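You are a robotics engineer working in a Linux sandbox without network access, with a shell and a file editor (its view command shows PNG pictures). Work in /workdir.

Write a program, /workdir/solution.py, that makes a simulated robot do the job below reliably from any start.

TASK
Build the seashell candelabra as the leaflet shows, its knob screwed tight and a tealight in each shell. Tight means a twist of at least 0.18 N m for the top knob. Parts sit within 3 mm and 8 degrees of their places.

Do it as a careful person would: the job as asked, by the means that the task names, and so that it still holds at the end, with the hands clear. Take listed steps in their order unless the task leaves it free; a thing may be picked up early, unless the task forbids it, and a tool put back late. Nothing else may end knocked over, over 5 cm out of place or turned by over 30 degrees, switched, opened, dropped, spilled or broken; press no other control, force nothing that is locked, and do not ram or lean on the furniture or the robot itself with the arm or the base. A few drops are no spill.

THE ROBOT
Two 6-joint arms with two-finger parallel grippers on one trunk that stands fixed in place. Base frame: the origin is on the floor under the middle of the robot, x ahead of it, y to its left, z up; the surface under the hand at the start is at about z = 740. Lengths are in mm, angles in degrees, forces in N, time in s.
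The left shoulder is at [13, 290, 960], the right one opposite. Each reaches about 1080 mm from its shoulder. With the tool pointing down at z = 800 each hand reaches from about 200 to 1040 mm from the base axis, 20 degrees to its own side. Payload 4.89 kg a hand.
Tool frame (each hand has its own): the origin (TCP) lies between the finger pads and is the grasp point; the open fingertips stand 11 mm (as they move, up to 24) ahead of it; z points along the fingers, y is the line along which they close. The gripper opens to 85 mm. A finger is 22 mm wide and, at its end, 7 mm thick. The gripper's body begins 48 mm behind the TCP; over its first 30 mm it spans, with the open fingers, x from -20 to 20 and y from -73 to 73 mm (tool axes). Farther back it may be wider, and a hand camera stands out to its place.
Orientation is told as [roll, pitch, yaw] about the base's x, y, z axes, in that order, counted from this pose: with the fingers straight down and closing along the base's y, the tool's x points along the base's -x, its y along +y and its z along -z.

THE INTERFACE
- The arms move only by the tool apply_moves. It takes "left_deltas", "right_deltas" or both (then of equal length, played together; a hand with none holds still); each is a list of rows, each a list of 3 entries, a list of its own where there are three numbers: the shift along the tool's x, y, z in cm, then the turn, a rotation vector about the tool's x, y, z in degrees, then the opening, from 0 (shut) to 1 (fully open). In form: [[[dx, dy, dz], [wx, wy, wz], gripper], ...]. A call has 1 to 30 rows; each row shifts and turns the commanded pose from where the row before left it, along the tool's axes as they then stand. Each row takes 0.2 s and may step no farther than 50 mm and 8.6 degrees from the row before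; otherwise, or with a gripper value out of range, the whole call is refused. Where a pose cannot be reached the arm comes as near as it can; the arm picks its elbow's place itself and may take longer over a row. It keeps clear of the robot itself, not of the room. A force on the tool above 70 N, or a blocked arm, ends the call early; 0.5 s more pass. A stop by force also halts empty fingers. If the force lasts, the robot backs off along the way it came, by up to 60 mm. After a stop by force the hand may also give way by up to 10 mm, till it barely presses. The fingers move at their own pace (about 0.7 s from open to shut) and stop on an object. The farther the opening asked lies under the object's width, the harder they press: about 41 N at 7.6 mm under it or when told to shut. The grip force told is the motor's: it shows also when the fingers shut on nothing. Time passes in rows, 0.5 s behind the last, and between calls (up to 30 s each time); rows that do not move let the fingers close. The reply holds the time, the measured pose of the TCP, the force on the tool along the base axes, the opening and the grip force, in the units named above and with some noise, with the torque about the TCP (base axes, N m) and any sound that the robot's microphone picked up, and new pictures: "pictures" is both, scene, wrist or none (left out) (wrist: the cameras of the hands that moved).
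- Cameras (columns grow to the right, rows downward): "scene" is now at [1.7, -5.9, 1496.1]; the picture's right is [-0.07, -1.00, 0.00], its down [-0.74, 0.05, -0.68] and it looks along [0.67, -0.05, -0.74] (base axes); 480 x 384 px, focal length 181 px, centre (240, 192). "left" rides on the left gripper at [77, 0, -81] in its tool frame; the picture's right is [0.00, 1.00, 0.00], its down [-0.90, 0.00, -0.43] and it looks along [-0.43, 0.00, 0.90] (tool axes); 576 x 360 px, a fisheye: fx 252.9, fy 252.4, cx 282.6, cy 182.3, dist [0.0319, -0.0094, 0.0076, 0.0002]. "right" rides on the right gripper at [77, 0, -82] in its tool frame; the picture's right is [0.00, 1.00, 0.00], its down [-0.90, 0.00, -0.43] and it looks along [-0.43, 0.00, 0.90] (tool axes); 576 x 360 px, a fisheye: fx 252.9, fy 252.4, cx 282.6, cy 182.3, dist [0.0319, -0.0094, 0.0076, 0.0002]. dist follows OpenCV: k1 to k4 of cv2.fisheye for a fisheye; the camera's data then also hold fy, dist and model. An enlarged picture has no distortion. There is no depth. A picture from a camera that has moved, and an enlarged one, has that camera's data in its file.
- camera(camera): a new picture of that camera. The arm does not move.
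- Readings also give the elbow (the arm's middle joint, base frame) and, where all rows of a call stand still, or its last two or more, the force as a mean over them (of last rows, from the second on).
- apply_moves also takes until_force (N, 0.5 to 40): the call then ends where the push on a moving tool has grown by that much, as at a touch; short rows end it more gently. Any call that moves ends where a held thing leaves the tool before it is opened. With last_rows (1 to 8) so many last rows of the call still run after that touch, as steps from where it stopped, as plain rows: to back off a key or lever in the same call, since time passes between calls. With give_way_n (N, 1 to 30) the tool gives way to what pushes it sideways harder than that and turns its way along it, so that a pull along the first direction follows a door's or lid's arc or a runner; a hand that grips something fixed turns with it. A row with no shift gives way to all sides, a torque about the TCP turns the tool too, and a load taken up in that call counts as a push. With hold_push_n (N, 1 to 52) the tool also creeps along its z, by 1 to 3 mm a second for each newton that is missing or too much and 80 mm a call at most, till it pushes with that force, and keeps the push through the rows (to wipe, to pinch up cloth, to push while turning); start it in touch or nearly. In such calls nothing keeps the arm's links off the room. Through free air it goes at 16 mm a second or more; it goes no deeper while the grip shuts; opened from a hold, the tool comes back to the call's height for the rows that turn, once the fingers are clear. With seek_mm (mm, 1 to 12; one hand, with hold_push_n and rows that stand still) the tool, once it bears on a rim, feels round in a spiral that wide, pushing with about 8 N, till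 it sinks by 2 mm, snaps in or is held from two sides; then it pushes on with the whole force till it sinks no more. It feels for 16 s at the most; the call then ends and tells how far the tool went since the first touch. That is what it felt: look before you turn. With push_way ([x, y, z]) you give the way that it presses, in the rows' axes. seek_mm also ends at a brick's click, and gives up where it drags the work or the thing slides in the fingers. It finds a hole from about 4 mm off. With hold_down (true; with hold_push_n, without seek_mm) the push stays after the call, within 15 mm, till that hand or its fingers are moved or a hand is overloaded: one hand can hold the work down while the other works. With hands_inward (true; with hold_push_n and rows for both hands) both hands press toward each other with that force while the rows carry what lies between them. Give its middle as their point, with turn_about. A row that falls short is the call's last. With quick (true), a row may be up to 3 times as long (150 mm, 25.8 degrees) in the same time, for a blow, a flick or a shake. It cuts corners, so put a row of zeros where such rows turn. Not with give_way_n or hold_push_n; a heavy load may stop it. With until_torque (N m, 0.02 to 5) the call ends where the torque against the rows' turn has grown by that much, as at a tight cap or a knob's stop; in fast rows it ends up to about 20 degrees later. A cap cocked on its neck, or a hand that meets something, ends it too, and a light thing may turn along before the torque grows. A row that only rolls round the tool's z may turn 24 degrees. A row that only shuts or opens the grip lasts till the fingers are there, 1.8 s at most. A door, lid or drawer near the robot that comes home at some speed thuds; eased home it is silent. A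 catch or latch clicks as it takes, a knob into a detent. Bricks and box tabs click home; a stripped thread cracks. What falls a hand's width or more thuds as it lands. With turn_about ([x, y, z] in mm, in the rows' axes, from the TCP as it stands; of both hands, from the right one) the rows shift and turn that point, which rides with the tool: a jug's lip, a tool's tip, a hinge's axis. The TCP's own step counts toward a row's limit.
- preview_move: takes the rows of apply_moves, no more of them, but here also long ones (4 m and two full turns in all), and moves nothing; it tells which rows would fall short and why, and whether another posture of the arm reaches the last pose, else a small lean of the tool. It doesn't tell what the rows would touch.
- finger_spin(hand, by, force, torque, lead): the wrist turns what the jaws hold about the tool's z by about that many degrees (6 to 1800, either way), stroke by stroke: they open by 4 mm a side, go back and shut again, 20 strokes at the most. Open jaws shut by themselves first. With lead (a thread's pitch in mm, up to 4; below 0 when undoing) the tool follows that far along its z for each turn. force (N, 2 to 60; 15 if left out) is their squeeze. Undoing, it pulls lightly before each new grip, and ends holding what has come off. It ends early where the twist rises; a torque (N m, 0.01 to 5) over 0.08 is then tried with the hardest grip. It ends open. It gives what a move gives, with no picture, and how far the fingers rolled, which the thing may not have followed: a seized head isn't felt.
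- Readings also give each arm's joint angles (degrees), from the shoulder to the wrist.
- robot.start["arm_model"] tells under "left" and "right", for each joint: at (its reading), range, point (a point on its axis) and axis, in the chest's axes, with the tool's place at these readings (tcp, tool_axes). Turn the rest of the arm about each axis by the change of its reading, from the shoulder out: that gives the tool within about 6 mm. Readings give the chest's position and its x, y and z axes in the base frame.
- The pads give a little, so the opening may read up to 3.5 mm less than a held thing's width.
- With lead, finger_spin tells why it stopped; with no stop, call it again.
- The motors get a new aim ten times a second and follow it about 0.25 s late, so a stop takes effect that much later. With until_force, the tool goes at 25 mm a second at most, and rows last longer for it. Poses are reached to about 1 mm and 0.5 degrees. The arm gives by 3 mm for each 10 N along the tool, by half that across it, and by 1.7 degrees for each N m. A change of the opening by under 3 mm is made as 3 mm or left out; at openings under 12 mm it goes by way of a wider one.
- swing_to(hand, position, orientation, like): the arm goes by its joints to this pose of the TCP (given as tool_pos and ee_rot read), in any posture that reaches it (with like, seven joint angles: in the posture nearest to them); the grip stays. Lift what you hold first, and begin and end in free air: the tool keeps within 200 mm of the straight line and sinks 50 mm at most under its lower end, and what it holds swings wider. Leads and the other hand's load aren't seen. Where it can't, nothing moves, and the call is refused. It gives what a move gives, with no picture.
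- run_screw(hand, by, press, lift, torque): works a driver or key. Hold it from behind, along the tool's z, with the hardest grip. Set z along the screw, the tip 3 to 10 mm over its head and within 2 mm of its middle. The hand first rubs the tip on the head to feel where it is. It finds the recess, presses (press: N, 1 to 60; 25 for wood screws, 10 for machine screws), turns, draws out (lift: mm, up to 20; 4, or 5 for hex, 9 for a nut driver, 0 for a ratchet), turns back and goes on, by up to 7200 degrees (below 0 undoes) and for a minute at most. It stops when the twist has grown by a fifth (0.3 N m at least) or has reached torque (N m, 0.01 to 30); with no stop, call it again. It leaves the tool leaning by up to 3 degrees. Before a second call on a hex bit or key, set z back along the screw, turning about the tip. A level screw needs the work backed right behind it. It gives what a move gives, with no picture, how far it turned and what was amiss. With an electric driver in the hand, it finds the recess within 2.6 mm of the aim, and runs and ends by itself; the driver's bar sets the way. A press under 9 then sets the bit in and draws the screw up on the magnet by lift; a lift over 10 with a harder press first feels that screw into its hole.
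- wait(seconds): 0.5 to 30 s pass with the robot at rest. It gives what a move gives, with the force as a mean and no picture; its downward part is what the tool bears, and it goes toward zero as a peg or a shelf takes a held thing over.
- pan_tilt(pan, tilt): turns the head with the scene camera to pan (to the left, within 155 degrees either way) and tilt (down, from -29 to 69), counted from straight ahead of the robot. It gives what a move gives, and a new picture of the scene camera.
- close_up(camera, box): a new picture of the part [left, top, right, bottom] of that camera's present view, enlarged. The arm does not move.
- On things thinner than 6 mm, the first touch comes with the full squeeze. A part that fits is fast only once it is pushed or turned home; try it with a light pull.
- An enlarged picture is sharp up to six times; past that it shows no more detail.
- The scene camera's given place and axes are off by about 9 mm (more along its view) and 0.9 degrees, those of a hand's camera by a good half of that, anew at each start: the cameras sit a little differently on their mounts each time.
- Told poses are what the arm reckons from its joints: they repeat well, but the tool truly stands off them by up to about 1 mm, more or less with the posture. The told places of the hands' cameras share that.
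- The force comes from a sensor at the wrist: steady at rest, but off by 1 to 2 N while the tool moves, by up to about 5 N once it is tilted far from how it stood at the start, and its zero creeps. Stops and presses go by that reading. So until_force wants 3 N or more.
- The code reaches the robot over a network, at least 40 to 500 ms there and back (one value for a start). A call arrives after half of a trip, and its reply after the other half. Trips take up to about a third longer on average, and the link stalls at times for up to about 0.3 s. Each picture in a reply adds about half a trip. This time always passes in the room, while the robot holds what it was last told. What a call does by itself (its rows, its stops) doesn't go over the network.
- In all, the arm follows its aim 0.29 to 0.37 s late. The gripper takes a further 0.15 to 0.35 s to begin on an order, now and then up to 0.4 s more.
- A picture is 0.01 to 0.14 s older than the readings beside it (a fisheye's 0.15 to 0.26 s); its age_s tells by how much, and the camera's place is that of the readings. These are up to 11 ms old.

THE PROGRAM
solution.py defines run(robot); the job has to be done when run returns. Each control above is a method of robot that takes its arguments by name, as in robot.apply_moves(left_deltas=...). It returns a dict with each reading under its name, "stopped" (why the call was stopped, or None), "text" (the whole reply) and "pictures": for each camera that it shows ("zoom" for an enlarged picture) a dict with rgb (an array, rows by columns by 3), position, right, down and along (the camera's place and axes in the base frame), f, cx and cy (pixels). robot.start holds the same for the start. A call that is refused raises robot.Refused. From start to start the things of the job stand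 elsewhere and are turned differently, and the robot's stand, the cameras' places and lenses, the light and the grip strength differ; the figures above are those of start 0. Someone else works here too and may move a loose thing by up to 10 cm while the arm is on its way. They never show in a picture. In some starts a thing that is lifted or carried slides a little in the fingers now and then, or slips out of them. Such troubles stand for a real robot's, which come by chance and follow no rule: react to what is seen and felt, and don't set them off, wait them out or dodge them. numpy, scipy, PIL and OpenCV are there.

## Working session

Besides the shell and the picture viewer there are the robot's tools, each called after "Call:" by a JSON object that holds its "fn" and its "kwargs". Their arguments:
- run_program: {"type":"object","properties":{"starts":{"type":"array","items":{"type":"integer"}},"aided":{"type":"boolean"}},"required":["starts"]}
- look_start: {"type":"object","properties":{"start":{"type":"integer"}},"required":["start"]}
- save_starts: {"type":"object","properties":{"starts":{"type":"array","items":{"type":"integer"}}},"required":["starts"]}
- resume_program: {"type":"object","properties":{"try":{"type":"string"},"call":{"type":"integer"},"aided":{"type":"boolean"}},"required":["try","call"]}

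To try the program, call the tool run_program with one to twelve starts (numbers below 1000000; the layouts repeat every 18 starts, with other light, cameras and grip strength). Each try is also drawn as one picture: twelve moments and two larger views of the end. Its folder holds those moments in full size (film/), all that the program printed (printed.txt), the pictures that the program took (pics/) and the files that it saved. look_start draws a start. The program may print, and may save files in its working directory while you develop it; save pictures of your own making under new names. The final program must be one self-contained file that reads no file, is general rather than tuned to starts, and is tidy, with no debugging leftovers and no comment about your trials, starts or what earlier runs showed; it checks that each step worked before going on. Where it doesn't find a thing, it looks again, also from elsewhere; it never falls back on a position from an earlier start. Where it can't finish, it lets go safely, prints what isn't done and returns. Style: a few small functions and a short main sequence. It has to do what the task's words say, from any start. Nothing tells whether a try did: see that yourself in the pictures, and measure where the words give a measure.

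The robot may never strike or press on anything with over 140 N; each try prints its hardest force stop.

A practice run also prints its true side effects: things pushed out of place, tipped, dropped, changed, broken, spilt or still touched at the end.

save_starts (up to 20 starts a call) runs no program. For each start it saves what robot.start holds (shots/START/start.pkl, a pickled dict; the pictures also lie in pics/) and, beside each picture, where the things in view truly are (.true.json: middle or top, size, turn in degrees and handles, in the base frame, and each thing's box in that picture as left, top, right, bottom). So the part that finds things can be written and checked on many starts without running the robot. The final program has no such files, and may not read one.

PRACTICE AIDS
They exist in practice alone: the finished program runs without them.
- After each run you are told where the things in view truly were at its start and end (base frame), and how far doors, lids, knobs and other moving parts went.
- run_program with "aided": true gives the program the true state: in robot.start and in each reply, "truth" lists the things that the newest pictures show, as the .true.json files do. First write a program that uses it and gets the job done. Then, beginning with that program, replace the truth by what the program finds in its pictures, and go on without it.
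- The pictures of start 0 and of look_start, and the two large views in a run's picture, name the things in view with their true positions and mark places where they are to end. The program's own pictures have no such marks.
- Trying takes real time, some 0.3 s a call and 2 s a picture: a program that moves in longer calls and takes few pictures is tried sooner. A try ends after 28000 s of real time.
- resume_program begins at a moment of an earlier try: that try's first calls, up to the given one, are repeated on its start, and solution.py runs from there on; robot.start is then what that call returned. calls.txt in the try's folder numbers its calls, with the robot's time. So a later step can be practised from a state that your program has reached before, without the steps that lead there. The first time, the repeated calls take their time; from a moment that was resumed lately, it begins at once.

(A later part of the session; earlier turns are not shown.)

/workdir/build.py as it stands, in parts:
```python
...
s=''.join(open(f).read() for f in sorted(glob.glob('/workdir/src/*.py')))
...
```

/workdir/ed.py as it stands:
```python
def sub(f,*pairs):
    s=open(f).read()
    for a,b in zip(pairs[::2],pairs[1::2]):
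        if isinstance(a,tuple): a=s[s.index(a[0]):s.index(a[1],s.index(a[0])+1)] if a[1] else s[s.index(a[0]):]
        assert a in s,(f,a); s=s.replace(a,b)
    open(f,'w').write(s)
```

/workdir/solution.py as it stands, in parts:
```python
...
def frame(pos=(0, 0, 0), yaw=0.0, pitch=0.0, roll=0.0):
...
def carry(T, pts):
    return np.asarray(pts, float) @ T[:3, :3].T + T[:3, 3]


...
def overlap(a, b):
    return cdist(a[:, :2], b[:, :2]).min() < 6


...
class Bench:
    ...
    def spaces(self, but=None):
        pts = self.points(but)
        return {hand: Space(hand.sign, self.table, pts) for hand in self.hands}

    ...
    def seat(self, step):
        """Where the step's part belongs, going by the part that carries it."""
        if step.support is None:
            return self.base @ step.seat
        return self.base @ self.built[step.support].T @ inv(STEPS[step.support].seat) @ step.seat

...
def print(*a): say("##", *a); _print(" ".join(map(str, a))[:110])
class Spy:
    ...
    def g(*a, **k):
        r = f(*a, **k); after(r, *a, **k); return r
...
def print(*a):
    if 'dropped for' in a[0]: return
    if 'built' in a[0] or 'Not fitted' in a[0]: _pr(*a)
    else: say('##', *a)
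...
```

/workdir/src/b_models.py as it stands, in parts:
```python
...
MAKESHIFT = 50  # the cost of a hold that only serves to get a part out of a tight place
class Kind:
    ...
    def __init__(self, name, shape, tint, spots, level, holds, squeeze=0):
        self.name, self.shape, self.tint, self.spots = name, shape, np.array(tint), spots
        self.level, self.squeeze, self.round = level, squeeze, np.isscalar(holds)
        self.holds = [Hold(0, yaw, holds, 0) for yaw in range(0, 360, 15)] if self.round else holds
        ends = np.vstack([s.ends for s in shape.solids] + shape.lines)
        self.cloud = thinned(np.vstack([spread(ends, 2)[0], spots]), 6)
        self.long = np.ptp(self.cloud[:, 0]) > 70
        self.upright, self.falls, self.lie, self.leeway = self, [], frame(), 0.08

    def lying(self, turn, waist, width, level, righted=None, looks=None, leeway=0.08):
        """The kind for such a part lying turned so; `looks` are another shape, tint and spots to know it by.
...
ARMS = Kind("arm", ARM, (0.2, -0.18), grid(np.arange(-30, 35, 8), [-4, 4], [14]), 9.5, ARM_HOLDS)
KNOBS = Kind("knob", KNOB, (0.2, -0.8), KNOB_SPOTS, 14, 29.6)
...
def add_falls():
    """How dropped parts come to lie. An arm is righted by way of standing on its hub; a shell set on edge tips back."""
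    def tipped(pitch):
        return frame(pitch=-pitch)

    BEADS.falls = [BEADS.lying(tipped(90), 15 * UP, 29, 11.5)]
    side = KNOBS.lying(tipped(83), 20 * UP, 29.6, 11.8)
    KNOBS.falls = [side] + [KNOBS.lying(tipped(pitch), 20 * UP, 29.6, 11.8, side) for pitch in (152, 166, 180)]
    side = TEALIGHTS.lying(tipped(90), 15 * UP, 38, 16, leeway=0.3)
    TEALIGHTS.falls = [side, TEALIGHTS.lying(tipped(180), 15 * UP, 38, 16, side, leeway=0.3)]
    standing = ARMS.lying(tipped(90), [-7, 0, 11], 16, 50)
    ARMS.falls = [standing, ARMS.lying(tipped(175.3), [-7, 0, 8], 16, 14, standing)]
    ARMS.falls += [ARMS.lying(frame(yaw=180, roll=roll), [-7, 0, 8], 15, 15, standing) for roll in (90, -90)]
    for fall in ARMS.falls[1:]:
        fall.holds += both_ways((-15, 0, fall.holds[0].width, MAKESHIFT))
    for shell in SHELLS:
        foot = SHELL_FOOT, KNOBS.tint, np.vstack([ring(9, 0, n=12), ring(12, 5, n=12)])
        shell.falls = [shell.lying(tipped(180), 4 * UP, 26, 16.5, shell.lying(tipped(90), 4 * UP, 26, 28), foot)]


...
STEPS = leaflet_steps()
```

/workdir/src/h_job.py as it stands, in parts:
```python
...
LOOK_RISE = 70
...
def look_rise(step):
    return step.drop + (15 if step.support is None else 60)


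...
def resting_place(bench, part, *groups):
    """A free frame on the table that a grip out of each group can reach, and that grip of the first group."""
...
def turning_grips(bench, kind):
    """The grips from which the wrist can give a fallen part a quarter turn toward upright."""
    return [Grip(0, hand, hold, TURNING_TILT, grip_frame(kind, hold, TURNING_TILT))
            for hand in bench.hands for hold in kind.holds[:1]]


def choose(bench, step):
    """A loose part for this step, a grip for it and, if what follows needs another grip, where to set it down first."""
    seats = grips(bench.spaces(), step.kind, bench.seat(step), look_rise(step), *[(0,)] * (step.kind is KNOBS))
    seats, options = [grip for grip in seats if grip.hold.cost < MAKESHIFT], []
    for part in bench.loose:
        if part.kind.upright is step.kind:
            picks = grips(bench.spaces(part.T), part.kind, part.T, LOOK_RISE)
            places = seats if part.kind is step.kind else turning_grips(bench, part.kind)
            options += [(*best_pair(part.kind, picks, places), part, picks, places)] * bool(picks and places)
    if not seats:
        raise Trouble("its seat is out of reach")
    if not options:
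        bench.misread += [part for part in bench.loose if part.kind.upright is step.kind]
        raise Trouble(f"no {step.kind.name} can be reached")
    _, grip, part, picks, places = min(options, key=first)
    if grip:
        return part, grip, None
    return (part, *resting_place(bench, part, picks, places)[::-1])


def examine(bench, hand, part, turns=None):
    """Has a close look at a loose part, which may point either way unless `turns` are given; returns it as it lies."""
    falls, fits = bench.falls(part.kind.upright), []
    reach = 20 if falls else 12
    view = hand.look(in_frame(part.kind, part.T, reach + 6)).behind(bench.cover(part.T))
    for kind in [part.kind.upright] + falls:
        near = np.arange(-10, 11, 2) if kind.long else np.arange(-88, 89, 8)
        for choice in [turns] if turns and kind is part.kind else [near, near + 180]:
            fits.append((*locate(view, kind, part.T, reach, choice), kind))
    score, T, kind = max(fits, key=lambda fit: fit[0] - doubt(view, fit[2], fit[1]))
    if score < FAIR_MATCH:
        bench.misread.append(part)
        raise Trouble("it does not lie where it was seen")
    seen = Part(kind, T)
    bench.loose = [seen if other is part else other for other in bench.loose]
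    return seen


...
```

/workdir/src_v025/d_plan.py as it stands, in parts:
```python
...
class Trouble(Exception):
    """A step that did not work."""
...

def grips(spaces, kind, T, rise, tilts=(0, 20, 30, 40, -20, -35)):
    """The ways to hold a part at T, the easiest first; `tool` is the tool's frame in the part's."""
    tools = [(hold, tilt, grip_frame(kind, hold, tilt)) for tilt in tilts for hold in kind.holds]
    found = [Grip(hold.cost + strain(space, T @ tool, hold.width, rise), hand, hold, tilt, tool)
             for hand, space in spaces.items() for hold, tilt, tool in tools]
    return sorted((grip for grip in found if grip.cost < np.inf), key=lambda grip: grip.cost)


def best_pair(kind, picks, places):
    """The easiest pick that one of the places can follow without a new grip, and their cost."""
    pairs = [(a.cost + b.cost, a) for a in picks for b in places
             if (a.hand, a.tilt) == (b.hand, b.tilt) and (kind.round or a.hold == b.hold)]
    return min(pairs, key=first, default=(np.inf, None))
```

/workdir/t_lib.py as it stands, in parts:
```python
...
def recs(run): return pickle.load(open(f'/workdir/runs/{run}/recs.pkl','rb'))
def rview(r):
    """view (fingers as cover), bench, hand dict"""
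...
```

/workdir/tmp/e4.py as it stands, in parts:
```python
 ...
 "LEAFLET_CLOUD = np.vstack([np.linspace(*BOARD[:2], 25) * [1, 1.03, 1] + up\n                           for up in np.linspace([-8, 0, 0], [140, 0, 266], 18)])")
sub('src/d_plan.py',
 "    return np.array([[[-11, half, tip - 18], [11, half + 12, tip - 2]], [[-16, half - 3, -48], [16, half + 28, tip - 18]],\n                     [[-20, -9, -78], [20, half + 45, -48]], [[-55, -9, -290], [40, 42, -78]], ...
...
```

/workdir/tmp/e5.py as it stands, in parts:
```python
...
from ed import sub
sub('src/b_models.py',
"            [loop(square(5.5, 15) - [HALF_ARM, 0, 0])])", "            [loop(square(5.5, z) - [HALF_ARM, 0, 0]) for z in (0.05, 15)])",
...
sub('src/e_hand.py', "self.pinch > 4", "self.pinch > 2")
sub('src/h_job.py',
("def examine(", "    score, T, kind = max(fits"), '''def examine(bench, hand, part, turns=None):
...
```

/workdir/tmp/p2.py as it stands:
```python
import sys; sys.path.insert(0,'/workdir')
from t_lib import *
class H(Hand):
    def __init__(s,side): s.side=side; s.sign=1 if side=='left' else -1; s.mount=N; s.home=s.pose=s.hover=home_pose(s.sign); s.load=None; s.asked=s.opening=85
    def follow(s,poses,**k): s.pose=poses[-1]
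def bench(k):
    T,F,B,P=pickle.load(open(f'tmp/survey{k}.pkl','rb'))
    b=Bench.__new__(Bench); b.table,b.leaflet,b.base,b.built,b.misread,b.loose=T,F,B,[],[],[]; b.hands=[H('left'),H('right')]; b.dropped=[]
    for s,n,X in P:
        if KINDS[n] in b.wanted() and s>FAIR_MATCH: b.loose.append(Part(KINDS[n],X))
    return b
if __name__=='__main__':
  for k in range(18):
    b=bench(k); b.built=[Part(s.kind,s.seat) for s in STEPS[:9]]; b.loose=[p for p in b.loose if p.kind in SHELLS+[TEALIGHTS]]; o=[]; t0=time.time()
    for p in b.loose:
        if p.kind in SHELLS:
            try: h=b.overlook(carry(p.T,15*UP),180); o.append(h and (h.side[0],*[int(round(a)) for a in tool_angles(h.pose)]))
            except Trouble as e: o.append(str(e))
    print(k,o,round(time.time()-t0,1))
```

```bash
cd /workdir && python3 - <<'E'
from ed import sub
sub('src/b_models.py','''        self.upright, self.falls, self.lie, self.leeway = self, [], frame(), 0.08
''','''        self.upright, self.falls, self.lie, self.leeway = self, [], frame(), 0.08
        self.tilts = (0, 20, 30, 40, -20, -35)
''','''    ARMS.falls = [standing, ''','''    standing.tilts = (40, -35)
    ARMS.falls = [standing, ''')
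sub('src/d_plan.py',"def grips(spaces, kind, T, rise, tilts=(0, 20, 30, 40, -20, -35)):","def grips(spaces, kind, T, rise, tilts=None):",
"for tilt in tilts for hold in kind.holds]","for tilt in tilts or kind.tilts for hold in kind.holds]")
sub('src/h_job.py',('def choose(','def examine('),'''def in_the_way(bench, part, kind):
    """Whether a dropped part of this kind has come to lie against this other part."""
    return kind in bench.dropped and any(overlap(carry(part.T, part.kind.cloud), carry(other.T, other.kind.cloud))
                                         for other in bench.loose if other.kind.upright is kind)


def choose(bench, step):
    """The loose part to take for this step, a grip for it and, if it has to be set down first, where."""
    seats = grips(bench.spaces(), step.kind, bench.seat(step), look_rise(step), (0,) if step.kind is KNOBS else None)
    seats, options = [grip for grip in seats if grip.hold.cost < MAKESHIFT], []
    if not seats:
        raise Trouble("its seat is out of reach")
    for part in bench.loose:
        wanted = part.kind.upright is step.kind
        if not wanted and not in_the_way(bench, part, step.kind):
            continue
        picks = grips(bench.spaces(part.T), part.kind, part.T, LOOK_RISE)
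        if picks and wanted:
            places = seats if part.kind is step.kind else turning_grips(bench, part.kind)
            options.append((*best_pair(part.kind, picks, places), part, [picks, places]))
        elif picks:
            options.append((-1, None, part, [picks]))
    if not options:
        bench.misread += [part for part in bench.loose if part.kind.upright is step.kind]
        raise Trouble(f"no {step.kind.name} can be reached")
    _, grip, part, groups = min(options, key=first)
    if grip:
        return part, grip, None
    spot, grip = resting_place(bench, part, *groups)
    return part, grip, spot


''')
E
cat > tmp/g6.py <<'E'
import sys; sys.path.insert(0,'/workdir')
from t_lib import *
class H:
    def __init__(s,sign): s.sign=sign; s.side='left' if sign>0 else 'right'
for run in ('029_start404','029_start412','029_start400'):
    R=recs(run); r=R[-1]; v,b,h=rview(r); b.hands=[H(1),H(-1)]; step=STEPS[len(b.built)]; b.dropped=[step.kind]; b.misread=[]
    print([(p.kind.name,p.T[:2,3].round()) for p in b.loose if p.kind.upright is step.kind])
    try: p,g,s=choose(b,step); print(run,p.kind.name,p.T[:2,3],g.hand.side,g.hold,g.tilt,s is not None and s[:2,3])
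    except Trouble as t: print(run,t)
E
python3 tmp/g6.py; cd tmp && timeout 500 python3 p3.py 0 7 14 2>&1 | tail -4; cd .. && python3 build.py && awk 'length>120' solution.py; python3 -m pyflakes solution.py 2>&1 | head; python3 -c "import solution"; grep -n "DEV\|#" solution.py | grep -v "# ---" | head
```

```text
[('arm', array([608., 158.]))]
029_start404 knob [619.34 124.86] left Hold(x=0, yaw=75, width=29.6, cost=0) 0 [620. 240.]
[('arm', array([609., 231.]))]
029_start412 arm [608.94 231.28] left Hold(x=42.5, yaw=20, width=27, cost=50) 0 [660.  80.]
[('purple shell', array([ 735., -306.]))]
029_start400 purple shell [ 734.63 -305.76] right Hold(x=0, yaw=135, width=26, cost=0) 40 False
  File "/workdir/tmp/p2.py", line 7, in bench
    T,F,B,P=pickle.load(open(f'tmp/survey{k}.pkl','rb'))
                        ~~~~^^^^^^^^^^^^^^^^^^^^^^^^^^^
FileNotFoundError: [Errno 2] No such file or directory: 'tmp/survey0.pkl'
1458 lines
python3.13: No module named pyflakes
253:MAKESHIFT = 50  # the cost of a hold that only serves to get a part out of a tight place
```

```bash
cd /workdir && timeout 560 python3 tmp/p3.py 0 14 2>&1 | tail -3; cp solution.py tmp/final_candidate_2.py; rm -rf src_v030; cp -r src src_v030
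```

```text
0 [656.   6.] r9 19s
14 [783.  -1.] r9 18s
```

Call:
{"fn": "run_program", "kwargs": {"starts": [516,517,518,519,520,521,522,523,524,525,526,527]}}

```text
start 516: the program ran to its end; ended at 1033 s after 364 calls; force stops 0; side effects: none; picture: runs/030_start516/film.png
truly, at the start (base frame, mm): candelabra base middle [742.0, -121.0, 826.0], turned 164.0 degrees; spacer bead middle [701.0, 488.0, 750.0], turned -11.0 degrees; driftwood arm middle [514.0, 145.0, 751.0], turned -23.0 degrees; shell dish middle [621.0, -321.0, 750.0], turned 82.0 degrees; tealight middle [611.0, -499.0, 748.0], turned -65.0 degrees; spacer bead middle [771.0, 212.0, 750.0], turned 179.0 degrees; driftwood arm middle [557.0, 298.0, 751.0], turned -134.0 degrees; shell dish middle [467.0, -56.0, 750.0], turned -55.0 degrees; tealight middle [659.0, -436.0, 748.0], turned -94.0 degrees; spacer bead middle [709.0, 235.0, 750.0], turned 155.0 degrees; driftwood arm middle [755.0, 307.0, 751.0], turned -168.0 degrees; shell dish middle [588.0, 51.0, 750.0], turned 113.0 degrees; tealight middle [797.0, -342.0, 748.0], turned -145.0 degrees; spacer bead middle [900.0, 258.0, 750.0], turned 163.0 degrees; driftwood arm middle [938.0, 360.0, 751.0], turned -49.0 degrees; shell dish middle [981.0, -280.0, 750.0], turned -80.0 degrees
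truly, at the end (base frame, mm): candelabra base middle [753.0, -62.0, 826.0], turned 163.0 degrees; spacer bead middle [753.0, -62.0, 842.0], turned 31.0 degrees; driftwood arm middle [793.0, -75.0, 863.0], turned -17.0 degrees; shell dish middle [669.0, -36.0, 807.0], turned 163.0 degrees; tealight middle [777.0, 19.0, 923.0], turned -7.0 degrees; spacer bead middle [753.0, -62.0, 772.0], turned 161.0 degrees; driftwood arm middle [740.0, -102.0, 828.0], turned -107.0 degrees; shell dish middle [727.0, -145.0, 842.0], turned -107.0 degrees; tealight middle [832.0, -87.0, 888.0], turned -52.0 degrees; spacer bead middle [752.0, -62.0, 807.0], turned 123.0 degrees; driftwood arm middle [713.0, -50.0, 793.0], turned 163.0 degrees; shell dish middle [835.0, -87.0, 877.0], turned -18.0 degrees; tealight middle [671.0, -37.0, 818.0], turned -165.0 degrees; driftwood arm middle [765.0, -22.0, 898.0], turned 72.0 degrees; shell dish middle [779.0, 21.0, 912.0], turned 73.0 degrees; tealight middle [728.0, -143.0, 853.0], turned -43.0 degrees
measuring the cameras: the base has been moved
The candelabra is built.

start 517: the program ran to its end; ended at 950 s after 344 calls; force stops 0; side effects: none; picture: runs/030_start517/film.png
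truly, at the start (base frame, mm): candelabra base middle [807.0, -14.0, 826.0], turned 75.0 degrees; spacer bead middle [745.0, 195.0, 750.0], turned -129.0 degrees; driftwood arm middle [642.0, 139.0, 751.0], turned -79.0 degrees; shell dish middle [813.0, -205.0, 750.0], turned -92.0 degrees; tealight middle [1011.0, -291.0, 748.0], turned 10.0 degrees; spacer bead middle [879.0, 340.0, 750.0], turned 75.0 degrees; driftwood arm middle [605.0, 317.0, 751.0], turned -161.0 degrees; shell dish middle [713.0, -225.0, 750.0], turned -132.0 degrees; tealight middle [876.0, -498.0, 748.0], turned -20.0 degrees; spacer bead middle [821.0, 500.0, 750.0], turned -115.0 degrees; driftwood arm middle [827.0, 353.0, 751.0], turned -89.0 degrees; shell dish middle [1041.0, -398.0, 750.0], turned 51.0 degrees; tealight middle [628.0, -40.0, 748.0], turned -112.0 degrees; spacer bead middle [718.0, 424.0, 750.0], turned -4.0 degrees; driftwood arm middle [881.0, 226.0, 751.0], turned -96.0 degrees; shell dish middle [821.0, -344.0, 750.0], turned 1.0 degrees
truly, at the end (base frame, mm): candelabra base middle [807.0, -14.0, 826.0], turned 75.0 degrees; spacer bead middle [808.0, -15.0, 807.0], turned -144.0 degrees; driftwood arm middle [796.0, -55.0, 828.0], turned -105.0 degrees; shell dish middle [723.0, 8.0, 807.0], turned 165.0 degrees; tealight middle [829.0, 67.0, 923.0], turned -17.0 degrees; driftwood arm middle [767.0, -4.0, 793.0], turned 165.0 degrees; shell dish middle [784.0, -98.0, 842.0], turned -105.0 degrees; tealight middle [887.0, -37.0, 888.0], turned 70.0 degrees; spacer bead middle [807.0, -14.0, 842.0], turned 124.0 degrees; driftwood arm middle [818.0, 26.0, 898.0], turned 75.0 degrees; tealight middle [724.0, 8.0, 818.0], turned -126.0 degrees; spacer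 bead middle [807.0, -15.0, 772.0], turned -19.0 degrees; driftwood arm middle [847.0, -25.0, 863.0], turned -15.0 degrees; shell dish middle [830.0, 69.0, 912.0], turned 78.0 degrees; tealight middle [785.0, -96.0, 853.0], turned -18.0 degrees; top knob middle [807.0, -14.0, 917.0], turned -69.0 degrees
The candelabra is built.

start 518: the program ran to its end; ended at 981 s after 354 calls; force stops 0; side effects: none; picture: runs/030_start518/film.png
truly, at the start (base frame, mm): candelabra base middle [783.0, -1.0, 826.0], turned -91.0 degrees; spacer bead middle [737.0, 235.0, 750.0], turned 50.0 degrees; driftwood arm middle [931.0, 383.0, 751.0], turned -3.0 degrees; shell dish middle [799.0, -153.0, 750.0], turned 20.0 degrees; tealight middle [545.0, -223.0, 748.0], turned -106.0 degrees; spacer bead middle [695.0, 298.0, 750.0], turned 50.0 degrees; driftwood arm middle [564.0, 134.0, 751.0], turned 159.0 degrees; shell dish middle [538.0, -20.0, 750.0], turned -134.0 degrees; tealight middle [666.0, -103.0, 748.0], turned 135.0 degrees; spacer bead middle [547.0, 258.0, 750.0], turned 147.0 degrees; driftwood arm middle [709.0, 393.0, 751.0], turned 42.0 degrees; shell dish middle [963.0, -314.0, 750.0], turned 116.0 degrees; tealight middle [871.0, -366.0, 748.0], turned -66.0 degrees; spacer bead middle [857.0, 290.0, 750.0], turned 21.0 degrees; driftwood arm middle [933.0, 489.0, 751.0], turned 15.0 degrees; shell dish middle [735.0, -337.0, 750.0], turned -98.0 degrees
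truly, at the end (base frame, mm): candelabra base middle [783.0, -1.0, 826.0], turned -91.0 degrees; spacer bead middle [783.0, 0.0, 842.0], turned 155.0 degrees; driftwood arm middle [783.0, -43.0, 828.0], turned -90.0 degrees; shell dish middle [696.0, 0.0, 807.0], turned 178.0 degrees; tealight middle [784.0, -85.0, 853.0], turned -32.0 degrees; spacer bead middle [783.0, -1.0, 877.0], turned 48.0 degrees; driftwood arm middle [741.0, 0.0, 793.0], turned 180.0 degrees; shell dish middle [783.0, -88.0, 842.0], turned -91.0 degrees; tealight middle [867.0, 0.0, 888.0], turned 89.0 degrees; spacer bead middle [783.0, -1.0, 772.0], turned 146.0 degrees; driftwood arm middle [825.0, -1.0, 863.0], turned 0.0 degrees; shell dish middle [870.0, -1.0, 877.0], turned 0.0 degrees; tealight middle [698.0, 0.0, 818.0], turned -64.0 degrees; spacer bead middle [784.0, -1.0, 807.0], turned 4.0 degrees; driftwood arm middle [783.0, 41.0, 898.0], turned 89.0 degrees; shell dish middle [784.0, 86.0, 912.0], turned 89.0 degrees
The candelabra is built.

start 519: the program ran to its end; ended at 939 s after 322 calls; force stops 0; side effects: none; picture: runs/030_start519/film.png
truly, at the start (base frame, mm): candelabra base middle [582.0, -100.0, 826.0], turned 81.0 degrees; spacer bead middle [836.0, 297.0, 750.0], turned 20.0 degrees; driftwood arm middle [709.0, 43.0, 751.0], turned -13.0 degrees; shell dish middle [788.0, -40.0, 750.0], turned 88.0 degrees; tealight middle [725.0, -308.0, 748.0], turned -23.0 degrees; spacer bead middle [877.0, 493.0, 750.0], turned -13.0 degrees; driftwood arm middle [740.0, 243.0, 751.0], turned 14.0 degrees; shell dish middle [633.0, -270.0, 750.0], turned -163.0 degrees; tealight middle [681.0, -384.0, 748.0], turned -141.0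 degrees; spacer bead middle [438.0, 93.0, 750.0], turned -104.0 degrees; driftwood arm middle [704.0, 379.0, 751.0], turned -113.0 degrees; shell dish middle [803.0, -164.0, 750.0], turned -11.0 degrees; tealight middle [774.0, -463.0, 748.0], turned 152.0 degrees; spacer bead middle [833.0, 365.0, 750.0], turned 1.0 degrees; driftwood arm middle [934.0, 272.0, 751.0], turned 52.0 degrees; shell dish middle [504.0, -454.0, 750.0], turned -26.0 degrees
truly, at the end (base frame, mm): candelabra base middle [582.0, -100.0, 826.0], turned 81.0 degrees; spacer bead middle [582.0, -100.0, 877.0], turned 9.0 degrees; driftwood arm middle [576.0, -142.0, 828.0], turned -99.0 degrees; shell dish middle [496.0, -87.0, 807.0], turned 171.0 degrees; tealight middle [570.0, -184.0, 853.0], turned 43.0 degrees; spacer bead middle [583.0, -100.0, 807.0], turned -37.0 degrees; driftwood arm middle [624.0, -107.0, 863.0], turned -9.0 degrees; shell dish middle [569.0, -186.0, 842.0], turned -99.0 degrees; tealight middle [666.0, -113.0, 888.0], turned -165.0 degrees; spacer bead middle [582.0, -101.0, 772.0], turned -113.0 degrees; driftwood arm middle [541.0, -94.0, 793.0], turned 171.0 degrees; shell dish middle [668.0, -114.0, 877.0], turned -9.0 degrees; tealight middle [595.0, -17.0, 923.0], turned -127.0 degrees; spacer bead middle [583.0, -100.0, 842.0], turned 82.0 degrees; driftwood arm middle [589.0, -59.0, 898.0], turned 81.0 degrees; shell dish middle [596.0, -15.0, 912.0], turned 81.0 degrees
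fitting the arm: the fingers did not close on it
The candelabra is built.

start 520: the program ran to its end; ended at 939 s after 316 calls; force stops 0; side effects: none; picture: runs/030_start520/film.png
truly, at the start (base frame, mm): candelabra base middle [462.0, -15.0, 826.0], turned 108.0 degrees; spacer bead middle [659.0, 395.0, 750.0], turned -21.0 degrees; driftwood arm middle [656.0, 150.0, 751.0], turned 8.0 degrees; shell dish middle [372.0, -191.0, 750.0], turned -123.0 degrees; tealight middle [535.0, -404.0, 748.0], turned -33.0 degrees; spacer bead middle [593.0, 207.0, 750.0], turned -172.0 degrees; driftwood arm middle [490.0, 435.0, 751.0], turned 34.0 degrees; shell dish middle [469.0, -201.0, 750.0], turned -10.0 degrees; tealight middle [677.0, -153.0, 748.0], turned 159.0 degrees; driftwood arm middle [720.0, 303.0, 751.0], turned -131.0 degrees; shell dish middle [630.0, -285.0, 750.0], turned -120.0 degrees; tealight middle [725.0, -461.0, 748.0], turned 86.0 degrees; spacer bead middle [626.0, 95.0, 750.0], turned -1.0 degrees; driftwood arm middle [471.0, 143.0, 751.0], turned -145.0 degrees; shell dish middle [725.0, -378.0, 750.0], turned -151.0 degrees; tealight middle [349.0, -395.0, 748.0], turned -170.0 degrees
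truly, at the end (base frame, mm): candelabra base middle [462.0, -15.0, 826.0], turned 108.0 degrees; spacer bead middle [462.0, -15.0, 772.0], turned -3.0 degrees; driftwood arm middle [449.0, 25.0, 898.0], turned 107.0 degrees; shell dish middle [379.0, -41.0, 807.0], turned -162.0 degrees; tealight middle [541.0, 12.0, 888.0], turned -16.0 degrees; spacer bead middle [462.0, -14.0, 807.0], turned -169.0 degrees; driftwood arm middle [501.0, -1.0, 863.0], turned 19.0 degrees; shell dish middle [489.0, -97.0, 842.0], turned -72.0 degrees; tealight middle [488.0, -96.0, 853.0], turned 117.0 degrees; spacer bead middle [462.0, -14.0, 842.0], turned -59.0 degrees; driftwood arm middle [475.0, -54.0, 828.0], turned -72.0 degrees; shell dish middle [544.0, 13.0, 877.0], turned 17.0 degrees; tealight middle [435.0, 66.0, 923.0], turned -166.0 degrees; spacer bead middle [461.0, -15.0, 877.0], turned 93.0 degrees; driftwood arm middle [422.0, -27.0, 793.0], turned -162.0 degrees; shell dish middle [435.0, 68.0, 912.0], turned 108.0 degrees
The candelabra is built.

start 521: the program ran to its end; ended at 1017 s after 342 calls; force stops 0; side effects: none; picture: runs/030_start521/film.png
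truly, at the start (base frame, mm): candelabra base middle [744.0, -27.0, 826.0], turned -83.0 degrees; spacer bead middle [838.0, 410.0, 750.0], turned 113.0 degrees; driftwood arm middle [690.0, 167.0, 751.0], turned -21.0 degrees; shell dish middle [553.0, -235.0, 750.0], turned 170.0 degrees; tealight middle [674.0, -380.0, 748.0], turned 44.0 degrees; spacer bead middle [644.0, 465.0, 750.0], turned 109.0 degrees; driftwood arm middle [444.0, 103.0, 751.0], turned -133.0 degrees; shell dish middle [761.0, -359.0, 750.0], turned 131.0 degrees; tealight middle [463.0, -260.0, 748.0], turned 125.0 degrees; spacer bead middle [911.0, 301.0, 750.0], turned -159.0 degrees; driftwood arm middle [582.0, 264.0, 751.0], turned -6.0 degrees; shell dish middle [899.0, -323.0, 750.0], turned 61.0 degrees; tealight middle [625.0, -245.0, 748.0], turned -23.0 degrees; spacer bead middle [734.0, 275.0, 750.0], turned 126.0 degrees; driftwood arm middle [584.0, 42.0, 751.0], turned 167.0 degrees; shell dish middle [593.0, -34.0, 750.0], turned -84.0 degrees
truly, at the end (base frame, mm): candelabra base middle [744.0, -27.0, 826.0], turned -83.0 degrees; spacer bead middle [745.0, -27.0, 772.0], turned 119.0 degrees; driftwood arm middle [786.0, -21.0, 863.0], turned 8.0 degrees; shell dish middle [658.0, -39.0, 807.0], turned -173.0 degrees; tealight middle [827.0, -16.0, 888.0], turned 38.0 degrees; spacer bead middle [744.0, -27.0, 877.0], turned 115.0 degrees; driftwood arm middle [703.0, -33.0, 793.0], turned -173.0 degrees; shell dish middle [756.0, -114.0, 842.0], turned -82.0 degrees; tealight middle [660.0, -38.0, 818.0], turned 128.0 degrees; spacer bead middle [745.0, -27.0, 807.0], turned -167.0 degrees; driftwood arm middle [750.0, -69.0, 828.0], turned -83.0 degrees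; shell dish middle [831.0, -16.0, 877.0], turned 8.0 degrees; tealight middle [756.0, -112.0, 853.0], turned 60.0 degrees; spacer bead middle [745.0, -26.0, 842.0], turned -153.0 degrees; driftwood arm middle [739.0, 14.0, 898.0], turned 97.0 degrees; shell dish middle [733.0, 59.0, 912.0], turned 97.0 degrees
fitting the bead: the fingers did not close on it
The candelabra is built.

start 522: the program ran to its end; ended at 968 s after 334 calls; force stops 0; side effects: none; picture: runs/030_start522/film.png
truly, at the start (base frame, mm): candelabra base middle [656.0, 6.0, 826.0], turned 0.0 degrees; spacer bead middle [556.0, 167.0, 750.0], turned -53.0 degrees; driftwood arm middle [857.0, -35.0, 751.0], turned -15.0 degrees; shell dish middle [1047.0, -491.0, 750.0], turned -57.0 degrees; tealight middle [706.0, -254.0, 748.0], turned 144.0 degrees; spacer bead middle [764.0, 431.0, 750.0], turned 131.0 degrees; driftwood arm middle [827.0, 213.0, 751.0], turned -109.0 degrees; shell dish middle [586.0, -157.0, 750.0], turned 52.0 degrees; tealight middle [770.0, -474.0, 748.0], turned -143.0 degrees; spacer bead middle [660.0, 215.0, 750.0], turned -68.0 degrees; driftwood arm middle [730.0, 321.0, 751.0], turned -161.0 degrees; shell dish middle [887.0, -446.0, 750.0], turned 94.0 degrees; tealight middle [854.0, -123.0, 748.0], turned -102.0 degrees; spacer bead middle [838.0, 37.0, 750.0], turned 72.0 degrees; driftwood arm middle [893.0, 369.0, 751.0], turned 117.0 degrees; shell dish middle [777.0, -132.0, 750.0], turned 124.0 degrees
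truly, at the end (base frame, mm): candelabra base middle [656.0, 6.0, 826.0], turned 0.0 degrees; spacer bead middle [656.0, 7.0, 772.0], turned -53.0 degrees; driftwood arm middle [698.0, 6.0, 863.0], turned 0.0 degrees; shell dish middle [569.0, 7.0, 807.0], turned 180.0 degrees; tealight middle [740.0, 6.0, 888.0], turned 128.0 degrees; spacer bead middle [656.0, 7.0, 842.0], turned 24.0 degrees; driftwood arm middle [655.0, -36.0, 828.0], turned -91.0 degrees; shell dish middle [654.0, -81.0, 842.0], turned -90.0 degrees; tealight middle [657.0, 90.0, 923.0], turned -68.0 degrees; spacer bead middle [656.0, 6.0, 807.0], turned -69.0 degrees; driftwood arm middle [614.0, 6.0, 793.0], turned 179.0 degrees; shell dish middle [743.0, 6.0, 877.0], turned -1.0 degrees; tealight middle [571.0, 7.0, 818.0], turned -102.0 degrees; spacer bead middle [655.0, 6.0, 877.0], turned 85.0 degrees; driftwood arm middle [656.0, 48.0, 898.0], turned 89.0 degrees; shell dish middle [656.0, 93.0, 912.0], turned 90.0 degrees
The candelabra is built.

start 523: the program ran to its end; ended at 902 s after 306 calls; force stops 0; side effects: none; picture: runs/030_start523/film.png
truly, at the start (base frame, mm): candelabra base middle [678.0, -26.0, 826.0], turned -177.0 degrees; spacer bead middle [736.0, 147.0, 750.0], turned -111.0 degrees; driftwood arm middle [417.0, 314.0, 751.0], turned 8.0 degrees; shell dish middle [460.0, -233.0, 750.0], turned -78.0 degrees; tealight middle [754.0, -375.0, 748.0], turned 78.0 degrees; spacer bead middle [528.0, 341.0, 750.0], turned -11.0 degrees; driftwood arm middle [584.0, 225.0, 751.0], turned 174.0 degrees; shell dish middle [862.0, -301.0, 750.0], turned -24.0 degrees; tealight middle [603.0, -440.0, 748.0], turned -90.0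 degrees; spacer bead middle [514.0, 143.0, 750.0], turned 158.0 degrees; driftwood arm middle [759.0, 348.0, 751.0], turned 110.0 degrees; shell dish middle [589.0, -287.0, 750.0], turned -48.0 degrees; tealight middle [728.0, -178.0, 748.0], turned -99.0 degrees; spacer bead middle [713.0, 448.0, 750.0], turned 21.0 degrees; driftwood arm middle [928.0, 336.0, 751.0], turned 41.0 degrees; shell dish middle [509.0, -51.0, 750.0], turned 163.0 degrees
truly, at the end (base frame, mm): candelabra base middle [678.0, -26.0, 826.0], turned -177.0 degrees; spacer bead middle [677.0, -27.0, 877.0], turned -105.0 degrees; driftwood arm middle [720.0, -24.0, 863.0], turned 2.0 degrees; shell dish middle [591.0, -29.0, 807.0], turned -178.0 degrees; tealight middle [592.0, -29.0, 818.0], turned 81.0 degrees; spacer bead middle [678.0, -26.0, 842.0], turned 80.0 degrees; driftwood arm middle [636.0, -27.0, 793.0], turned -178.0 degrees; shell dish middle [681.0, -113.0, 842.0], turned -88.0 degrees; tealight middle [681.0, -110.0, 853.0], turned -13.0 degrees; spacer bead middle [677.0, -26.0, 772.0], turned 161.0 degrees; driftwood arm middle [679.0, -68.0, 828.0], turned -88.0 degrees; shell dish middle [764.0, -22.0, 877.0], turned 3.0 degrees; tealight middle [760.0, -22.0, 888.0], turned 128.0 degrees; spacer bead middle [678.0, -26.0, 807.0], turned 6.0 degrees; driftwood arm middle [675.0, 16.0, 898.0], turned 93.0 degrees; shell dish middle [673.0, 61.0, 912.0], turned 93.0 degrees
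The candelabra is built.

start 524: the program ran to its end; ended at 955 s after 334 calls; force stops 0; side effects: none; picture: runs/030_start524/film.png
truly, at the start (base frame, mm): candelabra base middle [553.0, -87.0, 826.0], turned -96.0 degrees; spacer bead middle [590.0, 208.0, 750.0], turned 94.0 degrees; driftwood arm middle [465.0, 92.0, 751.0], turned 53.0 degrees; shell dish middle [637.0, -400.0, 750.0], turned 136.0 degrees; tealight middle [881.0, -480.0, 748.0], turned 44.0 degrees; spacer bead middle [836.0, 116.0, 750.0], turned -128.0 degrees; driftwood arm middle [600.0, 85.0, 751.0], turned -84.0 degrees; shell dish middle [730.0, -76.0, 750.0], turned -141.0 degrees; tealight middle [469.0, -483.0, 748.0], turned 151.0 degrees; spacer bead middle [425.0, 227.0, 750.0], turned 13.0 degrees; driftwood arm middle [710.0, 145.0, 751.0], turned 90.0 degrees; shell dish middle [766.0, -398.0, 750.0], turned -148.0 degrees; tealight middle [671.0, -186.0, 748.0], turned -96.0 degrees; spacer bead middle [635.0, 365.0, 750.0], turned -27.0 degrees; driftwood arm middle [936.0, 229.0, 751.0], turned -51.0 degrees; shell dish middle [747.0, -189.0, 750.0], turned 180.0 degrees
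truly, at the end (base frame, mm): candelabra base middle [553.0, -87.0, 826.0], turned -96.0 degrees; spacer bead middle [552.0, -88.0, 877.0], turned 132.0 degrees; driftwood arm middle [594.0, -92.0, 863.0], turned -6.0 degrees; shell dish middle [466.0, -78.0, 807.0], turned 173.0 degrees; tealight middle [469.0, -79.0, 818.0], turned 37.0 degrees; spacer bead middle [552.0, -87.0, 807.0], turned -136.0 degrees; driftwood arm middle [549.0, -129.0, 828.0], turned -96.0 degrees; shell dish middle [544.0, -174.0, 842.0], turned -96.0 degrees; tealight middle [636.0, -96.0, 888.0], turned 130.0 degrees; spacer bead middle [552.0, -87.0, 772.0], turned 7.0 degrees; driftwood arm middle [511.0, -83.0, 793.0], turned 174.0 degrees; shell dish middle [639.0, -97.0, 877.0], turned -6.0 degrees; tealight middle [561.0, -2.0, 923.0], turned 3.0 degrees; spacer bead middle [553.0, -87.0, 842.0], turned 26.0 degrees; driftwood arm middle [557.0, -45.0, 898.0], turned 84.0 degrees; shell dish middle [562.0, 0.0, 912.0], turned 84.0 degrees
fitting the arm: the fingers did not close on it
The candelabra is built.

start 525: the program ran to its end; ended at 1196 s after 386 calls; force stops 0; side effects: none; picture: runs/030_start525/film.png
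truly, at the start (base frame, mm): candelabra base middle [860.0, 11.0, 826.0], turned -17.0 degrees; spacer bead middle [752.0, 170.0, 750.0], turned -77.0 degrees; driftwood arm middle [779.0, 274.0, 751.0], turned 120.0 degrees; shell dish middle [874.0, -320.0, 750.0], turned 16.0 degrees; tealight middle [600.0, -114.0, 748.0], turned 122.0 degrees; spacer bead middle [653.0, 360.0, 750.0], turned 51.0 degrees; driftwood arm middle [672.0, 247.0, 751.0], turned 118.0 degrees; shell dish middle [701.0, 38.0, 750.0], turned 86.0 degrees; tealight middle [888.0, -181.0, 748.0], turned 41.0 degrees; spacer bead middle [1069.0, 232.0, 750.0], turned 28.0 degrees; driftwood arm middle [925.0, 450.0, 751.0], turned 89.0 degrees; shell dish middle [962.0, -391.0, 750.0], turned 10.0 degrees; tealight middle [671.0, -173.0, 748.0], turned 17.0 degrees; spacer bead middle [758.0, 393.0, 750.0], turned -49.0 degrees; driftwood arm middle [904.0, 300.0, 751.0], turned 76.0 degrees; shell dish middle [860.0, -414.0, 750.0], turned 38.0 degrees
truly, at the end (base frame, mm): candelabra base middle [824.0, 35.0, 826.0], turned -17.0 degrees; spacer bead middle [824.0, 34.0, 807.0], turned -93.0 degrees; driftwood arm middle [784.0, 47.0, 793.0], turned 163.0 degrees; shell dish middle [741.0, 60.0, 807.0], turned 163.0 degrees; tealight middle [905.0, 11.0, 888.0], turned 91.0 degrees; spacer bead middle [824.0, 35.0, 842.0], turned 109.0 degrees; driftwood arm middle [812.0, -6.0, 828.0], turned -107.0 degrees; shell dish middle [799.0, -49.0, 842.0], turned -107.0 degrees; tealight middle [742.0, 60.0, 818.0], turned 29.0 degrees; spacer bead middle [824.0, 34.0, 877.0], turned 27.0 degrees; driftwood arm middle [836.0, 75.0, 898.0], turned 73.0 degrees; shell dish middle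 [908.0, 10.0, 877.0], turned -17.0 degrees; tealight middle [800.0, -47.0, 853.0], turned 75.0 degrees; spacer bead middle [825.0, 34.0, 772.0], turned -66.0 degrees; driftwood arm middle [864.0, 23.0, 863.0], turned -16.0 degrees; shell dish middle [849.0, 118.0, 912.0], turned 73.0 degrees
fitting the bead: the fingers did not close on it
The candelabra is built.

start 526: the program ran to its end; ended at 1075 s after 339 calls; force stops 0; side effects: none; picture: runs/030_start526/film.png
truly, at the start (base frame, mm): candelabra base middle [616.0, -110.0, 826.0], turned -90.0 degrees; spacer bead middle [405.0, 199.0, 750.0], turned 142.0 degrees; driftwood arm middle [398.0, -99.0, 751.0], turned -128.0 degrees; shell dish middle [708.0, -236.0, 750.0], turned -106.0 degrees; tealight middle [765.0, -450.0, 748.0], turned -126.0 degrees; spacer bead middle [496.0, 333.0, 750.0], turned 52.0 degrees; driftwood arm middle [582.0, 61.0, 751.0], turned 71.0 degrees; shell dish middle [524.0, -399.0, 750.0], turned -154.0 degrees; tealight middle [559.0, -299.0, 748.0], turned 97.0 degrees; spacer bead middle [712.0, 7.0, 750.0], turned -172.0 degrees; driftwood arm middle [837.0, 186.0, 751.0], turned 148.0 degrees; shell dish middle [645.0, -383.0, 750.0], turned 18.0 degrees; tealight middle [724.0, -335.0, 748.0], turned 88.0 degrees; spacer bead middle [451.0, 138.0, 750.0], turned -15.0 degrees; driftwood arm middle [778.0, 327.0, 751.0], turned 17.0 degrees; shell dish middle [601.0, -507.0, 750.0], turned 42.0 degrees
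truly, at the end (base frame, mm): candelabra base middle [616.0, -110.0, 826.0], turned -90.0 degrees; spacer bead middle [616.0, -110.0, 772.0], turned 142.0 degrees; driftwood arm middle [616.0, -152.0, 828.0], turned -91.0 degrees; shell dish middle [529.0, -109.0, 807.0], turned 177.0 degrees; tealight middle [532.0, -109.0, 818.0], turned -129.0 degrees; spacer bead middle [616.0, -110.0, 842.0], turned 126.0 degrees; driftwood arm middle [616.0, -68.0, 898.0], turned 89.0 degrees; shell dish middle [615.0, -198.0, 842.0], turned -91.0 degrees; tealight middle [700.0, -112.0, 888.0], turned 87.0 degrees; spacer bead middle [616.0, -110.0, 877.0], turned 156.0 degrees; driftwood arm middle [574.0, -110.0, 793.0], turned 179.0 degrees; shell dish middle [703.0, -112.0, 877.0], turned -1.0 degrees; tealight middle [615.0, -194.0, 853.0], turned 162.0 degrees; spacer bead middle [617.0, -110.0, 807.0], turned -15.0 degrees; driftwood arm middle [658.0, -111.0, 863.0], turned -1.0 degrees; shell dish middle [617.0, -23.0, 912.0], turned 89.0 degrees
fitting the arm: the left hand was stopped on its way up: stopped in row 5 (left hand): the held thing left the tool; the commanded pose is now the measured one
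The candelabra is built.

start 527: the program ran to its end; ended at 1166 s after 386 calls; force stops 0; side effects: none; picture: runs/030_start527/film.png
truly, at the start (base frame, mm): candelabra base middle [835.0, 29.0, 826.0], turned -6.0 degrees; spacer bead middle [867.0, 167.0, 750.0], turned -118.0 degrees; driftwood arm middle [655.0, 192.0, 751.0], turned 158.0 degrees; shell dish middle [921.0, -167.0, 750.0], turned -73.0 degrees; tealight middle [771.0, -408.0, 748.0], turned 63.0 degrees; spacer bead middle [636.0, -45.0, 750.0], turned 149.0 degrees; driftwood arm middle [811.0, 262.0, 751.0], turned -157.0 degrees; shell dish middle [883.0, -286.0, 750.0], turned 2.0 degrees; tealight middle [690.0, -396.0, 748.0], turned -54.0 degrees; spacer bead middle [748.0, 366.0, 750.0], turned 51.0 degrees; driftwood arm middle [869.0, 405.0, 751.0], turned 160.0 degrees; shell dish middle [653.0, -144.0, 750.0], turned -85.0 degrees; tealight middle [692.0, -487.0, 748.0], turned 49.0 degrees; spacer bead middle [1018.0, 385.0, 750.0], turned -5.0 degrees; driftwood arm middle [1008.0, 225.0, 751.0], turned -134.0 degrees; shell dish middle [705.0, -258.0, 750.0], turned -58.0 degrees
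truly, at the end (base frame, mm): candelabra base middle [835.0, 29.0, 826.0], turned -6.0 degrees; spacer bead middle [835.0, 29.0, 877.0], turned -124.0 degrees; driftwood arm middle [793.0, 33.0, 793.0], turned 174.0 degrees; shell dish middle [748.0, 38.0, 807.0], turned 174.0 degrees; tealight middle [825.0, -55.0, 853.0], turned 127.0 degrees; spacer bead middle [835.0, 29.0, 772.0], turned 144.0 degrees; driftwood arm middle [877.0, 25.0, 863.0], turned -5.0 degrees; shell dish middle [825.0, -57.0, 842.0], turned -96.0 degrees; tealight middle [750.0, 37.0, 818.0], turned -60.0 degrees; spacer bead middle [835.0, 29.0, 807.0], turned 44.0 degrees; driftwood arm middle [830.0, -12.0, 828.0], turned -96.0 degrees; shell dish middle [922.0, 21.0, 877.0], turned -5.0 degrees; tealight middle [919.0, 21.0, 888.0], turned 89.0 degrees; spacer bead middle [835.0, 29.0, 842.0], turned -107.0 degrees; driftwood arm middle [839.0, 71.0, 898.0], turned 84.0 degrees; shell dish middle [843.0, 116.0, 912.0], turned 84.0 degrees
fitting the arm: the left hand was stopped on its way up: stopped in row 4 (left hand): the held thing left the tool; the commanded pose is now the measured one
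fitting the knob: the fingers did not close on it
fitting the knob: the left hand was stopped on its way up: stopped in row 7 (left hand): the held thing left the tool; the commanded pose is now the measured one
The candelabra is built.
```

```bash
cd /workdir; ls -d runs/030* | head -3; ls runs/030_start516
```

```text
runs/030_start516
runs/030_start517
runs/030_start518
calls.txt
film
film.png
pics
printed.txt
solution.py
```

```bash
cd /workdir && cmp solution.py tmp/final_candidate_2.py && echo same && wc -l solution.py && ls runs | tail -20 && ls runs/030_start516 runs/030_start516/film && cat mont.py
```

```text
same
1458 solution.py
029_start400
029_start402
029_start404
029_start406
029_start409
029_start410
029_start412
029_start413
030_start516
030_start517
030_start518
030_start519
030_start520
030_start521
030_start522
030_start523
030_start524
030_start525
030_start526
030_start527
runs/030_start516:
calls.txt
film
film.png
pics
printed.txt
solution.py

runs/030_start516/film:
00_0s.png
01_17s.png
02_53s.png
03_84s.png
04_164s.png
05_206s.png
06_290s.png
07_362s.png
08_511s.png
09_727s.png
10_946s.png
11_1033s.png
import sys, cv2, numpy as np
def mont(files, out, cols=3, scale=1.0, label=True):
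    ims=[]
    for f in files:
        a=cv2.imread(f) if isinstance(f,str) else f
        a=cv2.resize(a,None,fx=scale,fy=scale,interpolation=cv2.INTER_CUBIC if scale>1 else cv2.INTER_AREA)
        if label and isinstance(f,str):
            t='/'.join([p for p in f.split('/') if p not in('runs','pics','workdir','')])[-28:]
            cv2.putText(a,t,(3,12),cv2.FONT_HERSHEY_SIMPLEX,0.4,(0,255,0),1)
        ims.append(a)
    h=max(a.shape[0] for a in ims); w=max(a.shape[1] for a in ims)
    rows=(len(ims)+cols-1)//cols
    M=np.zeros((rows*h,cols*w,3),np.uint8)
    for i,a in enumerate(ims):
        M[i//cols*h:i//cols*h+a.shape[0], i%cols*w:i%cols*w+a.shape[1]]=a
    cv2.imwrite(out,M)
if __name__=='__main__':
    mont(sys.argv[4:],sys.argv[1],int(sys.argv[2]),float(sys.argv[3]))
```

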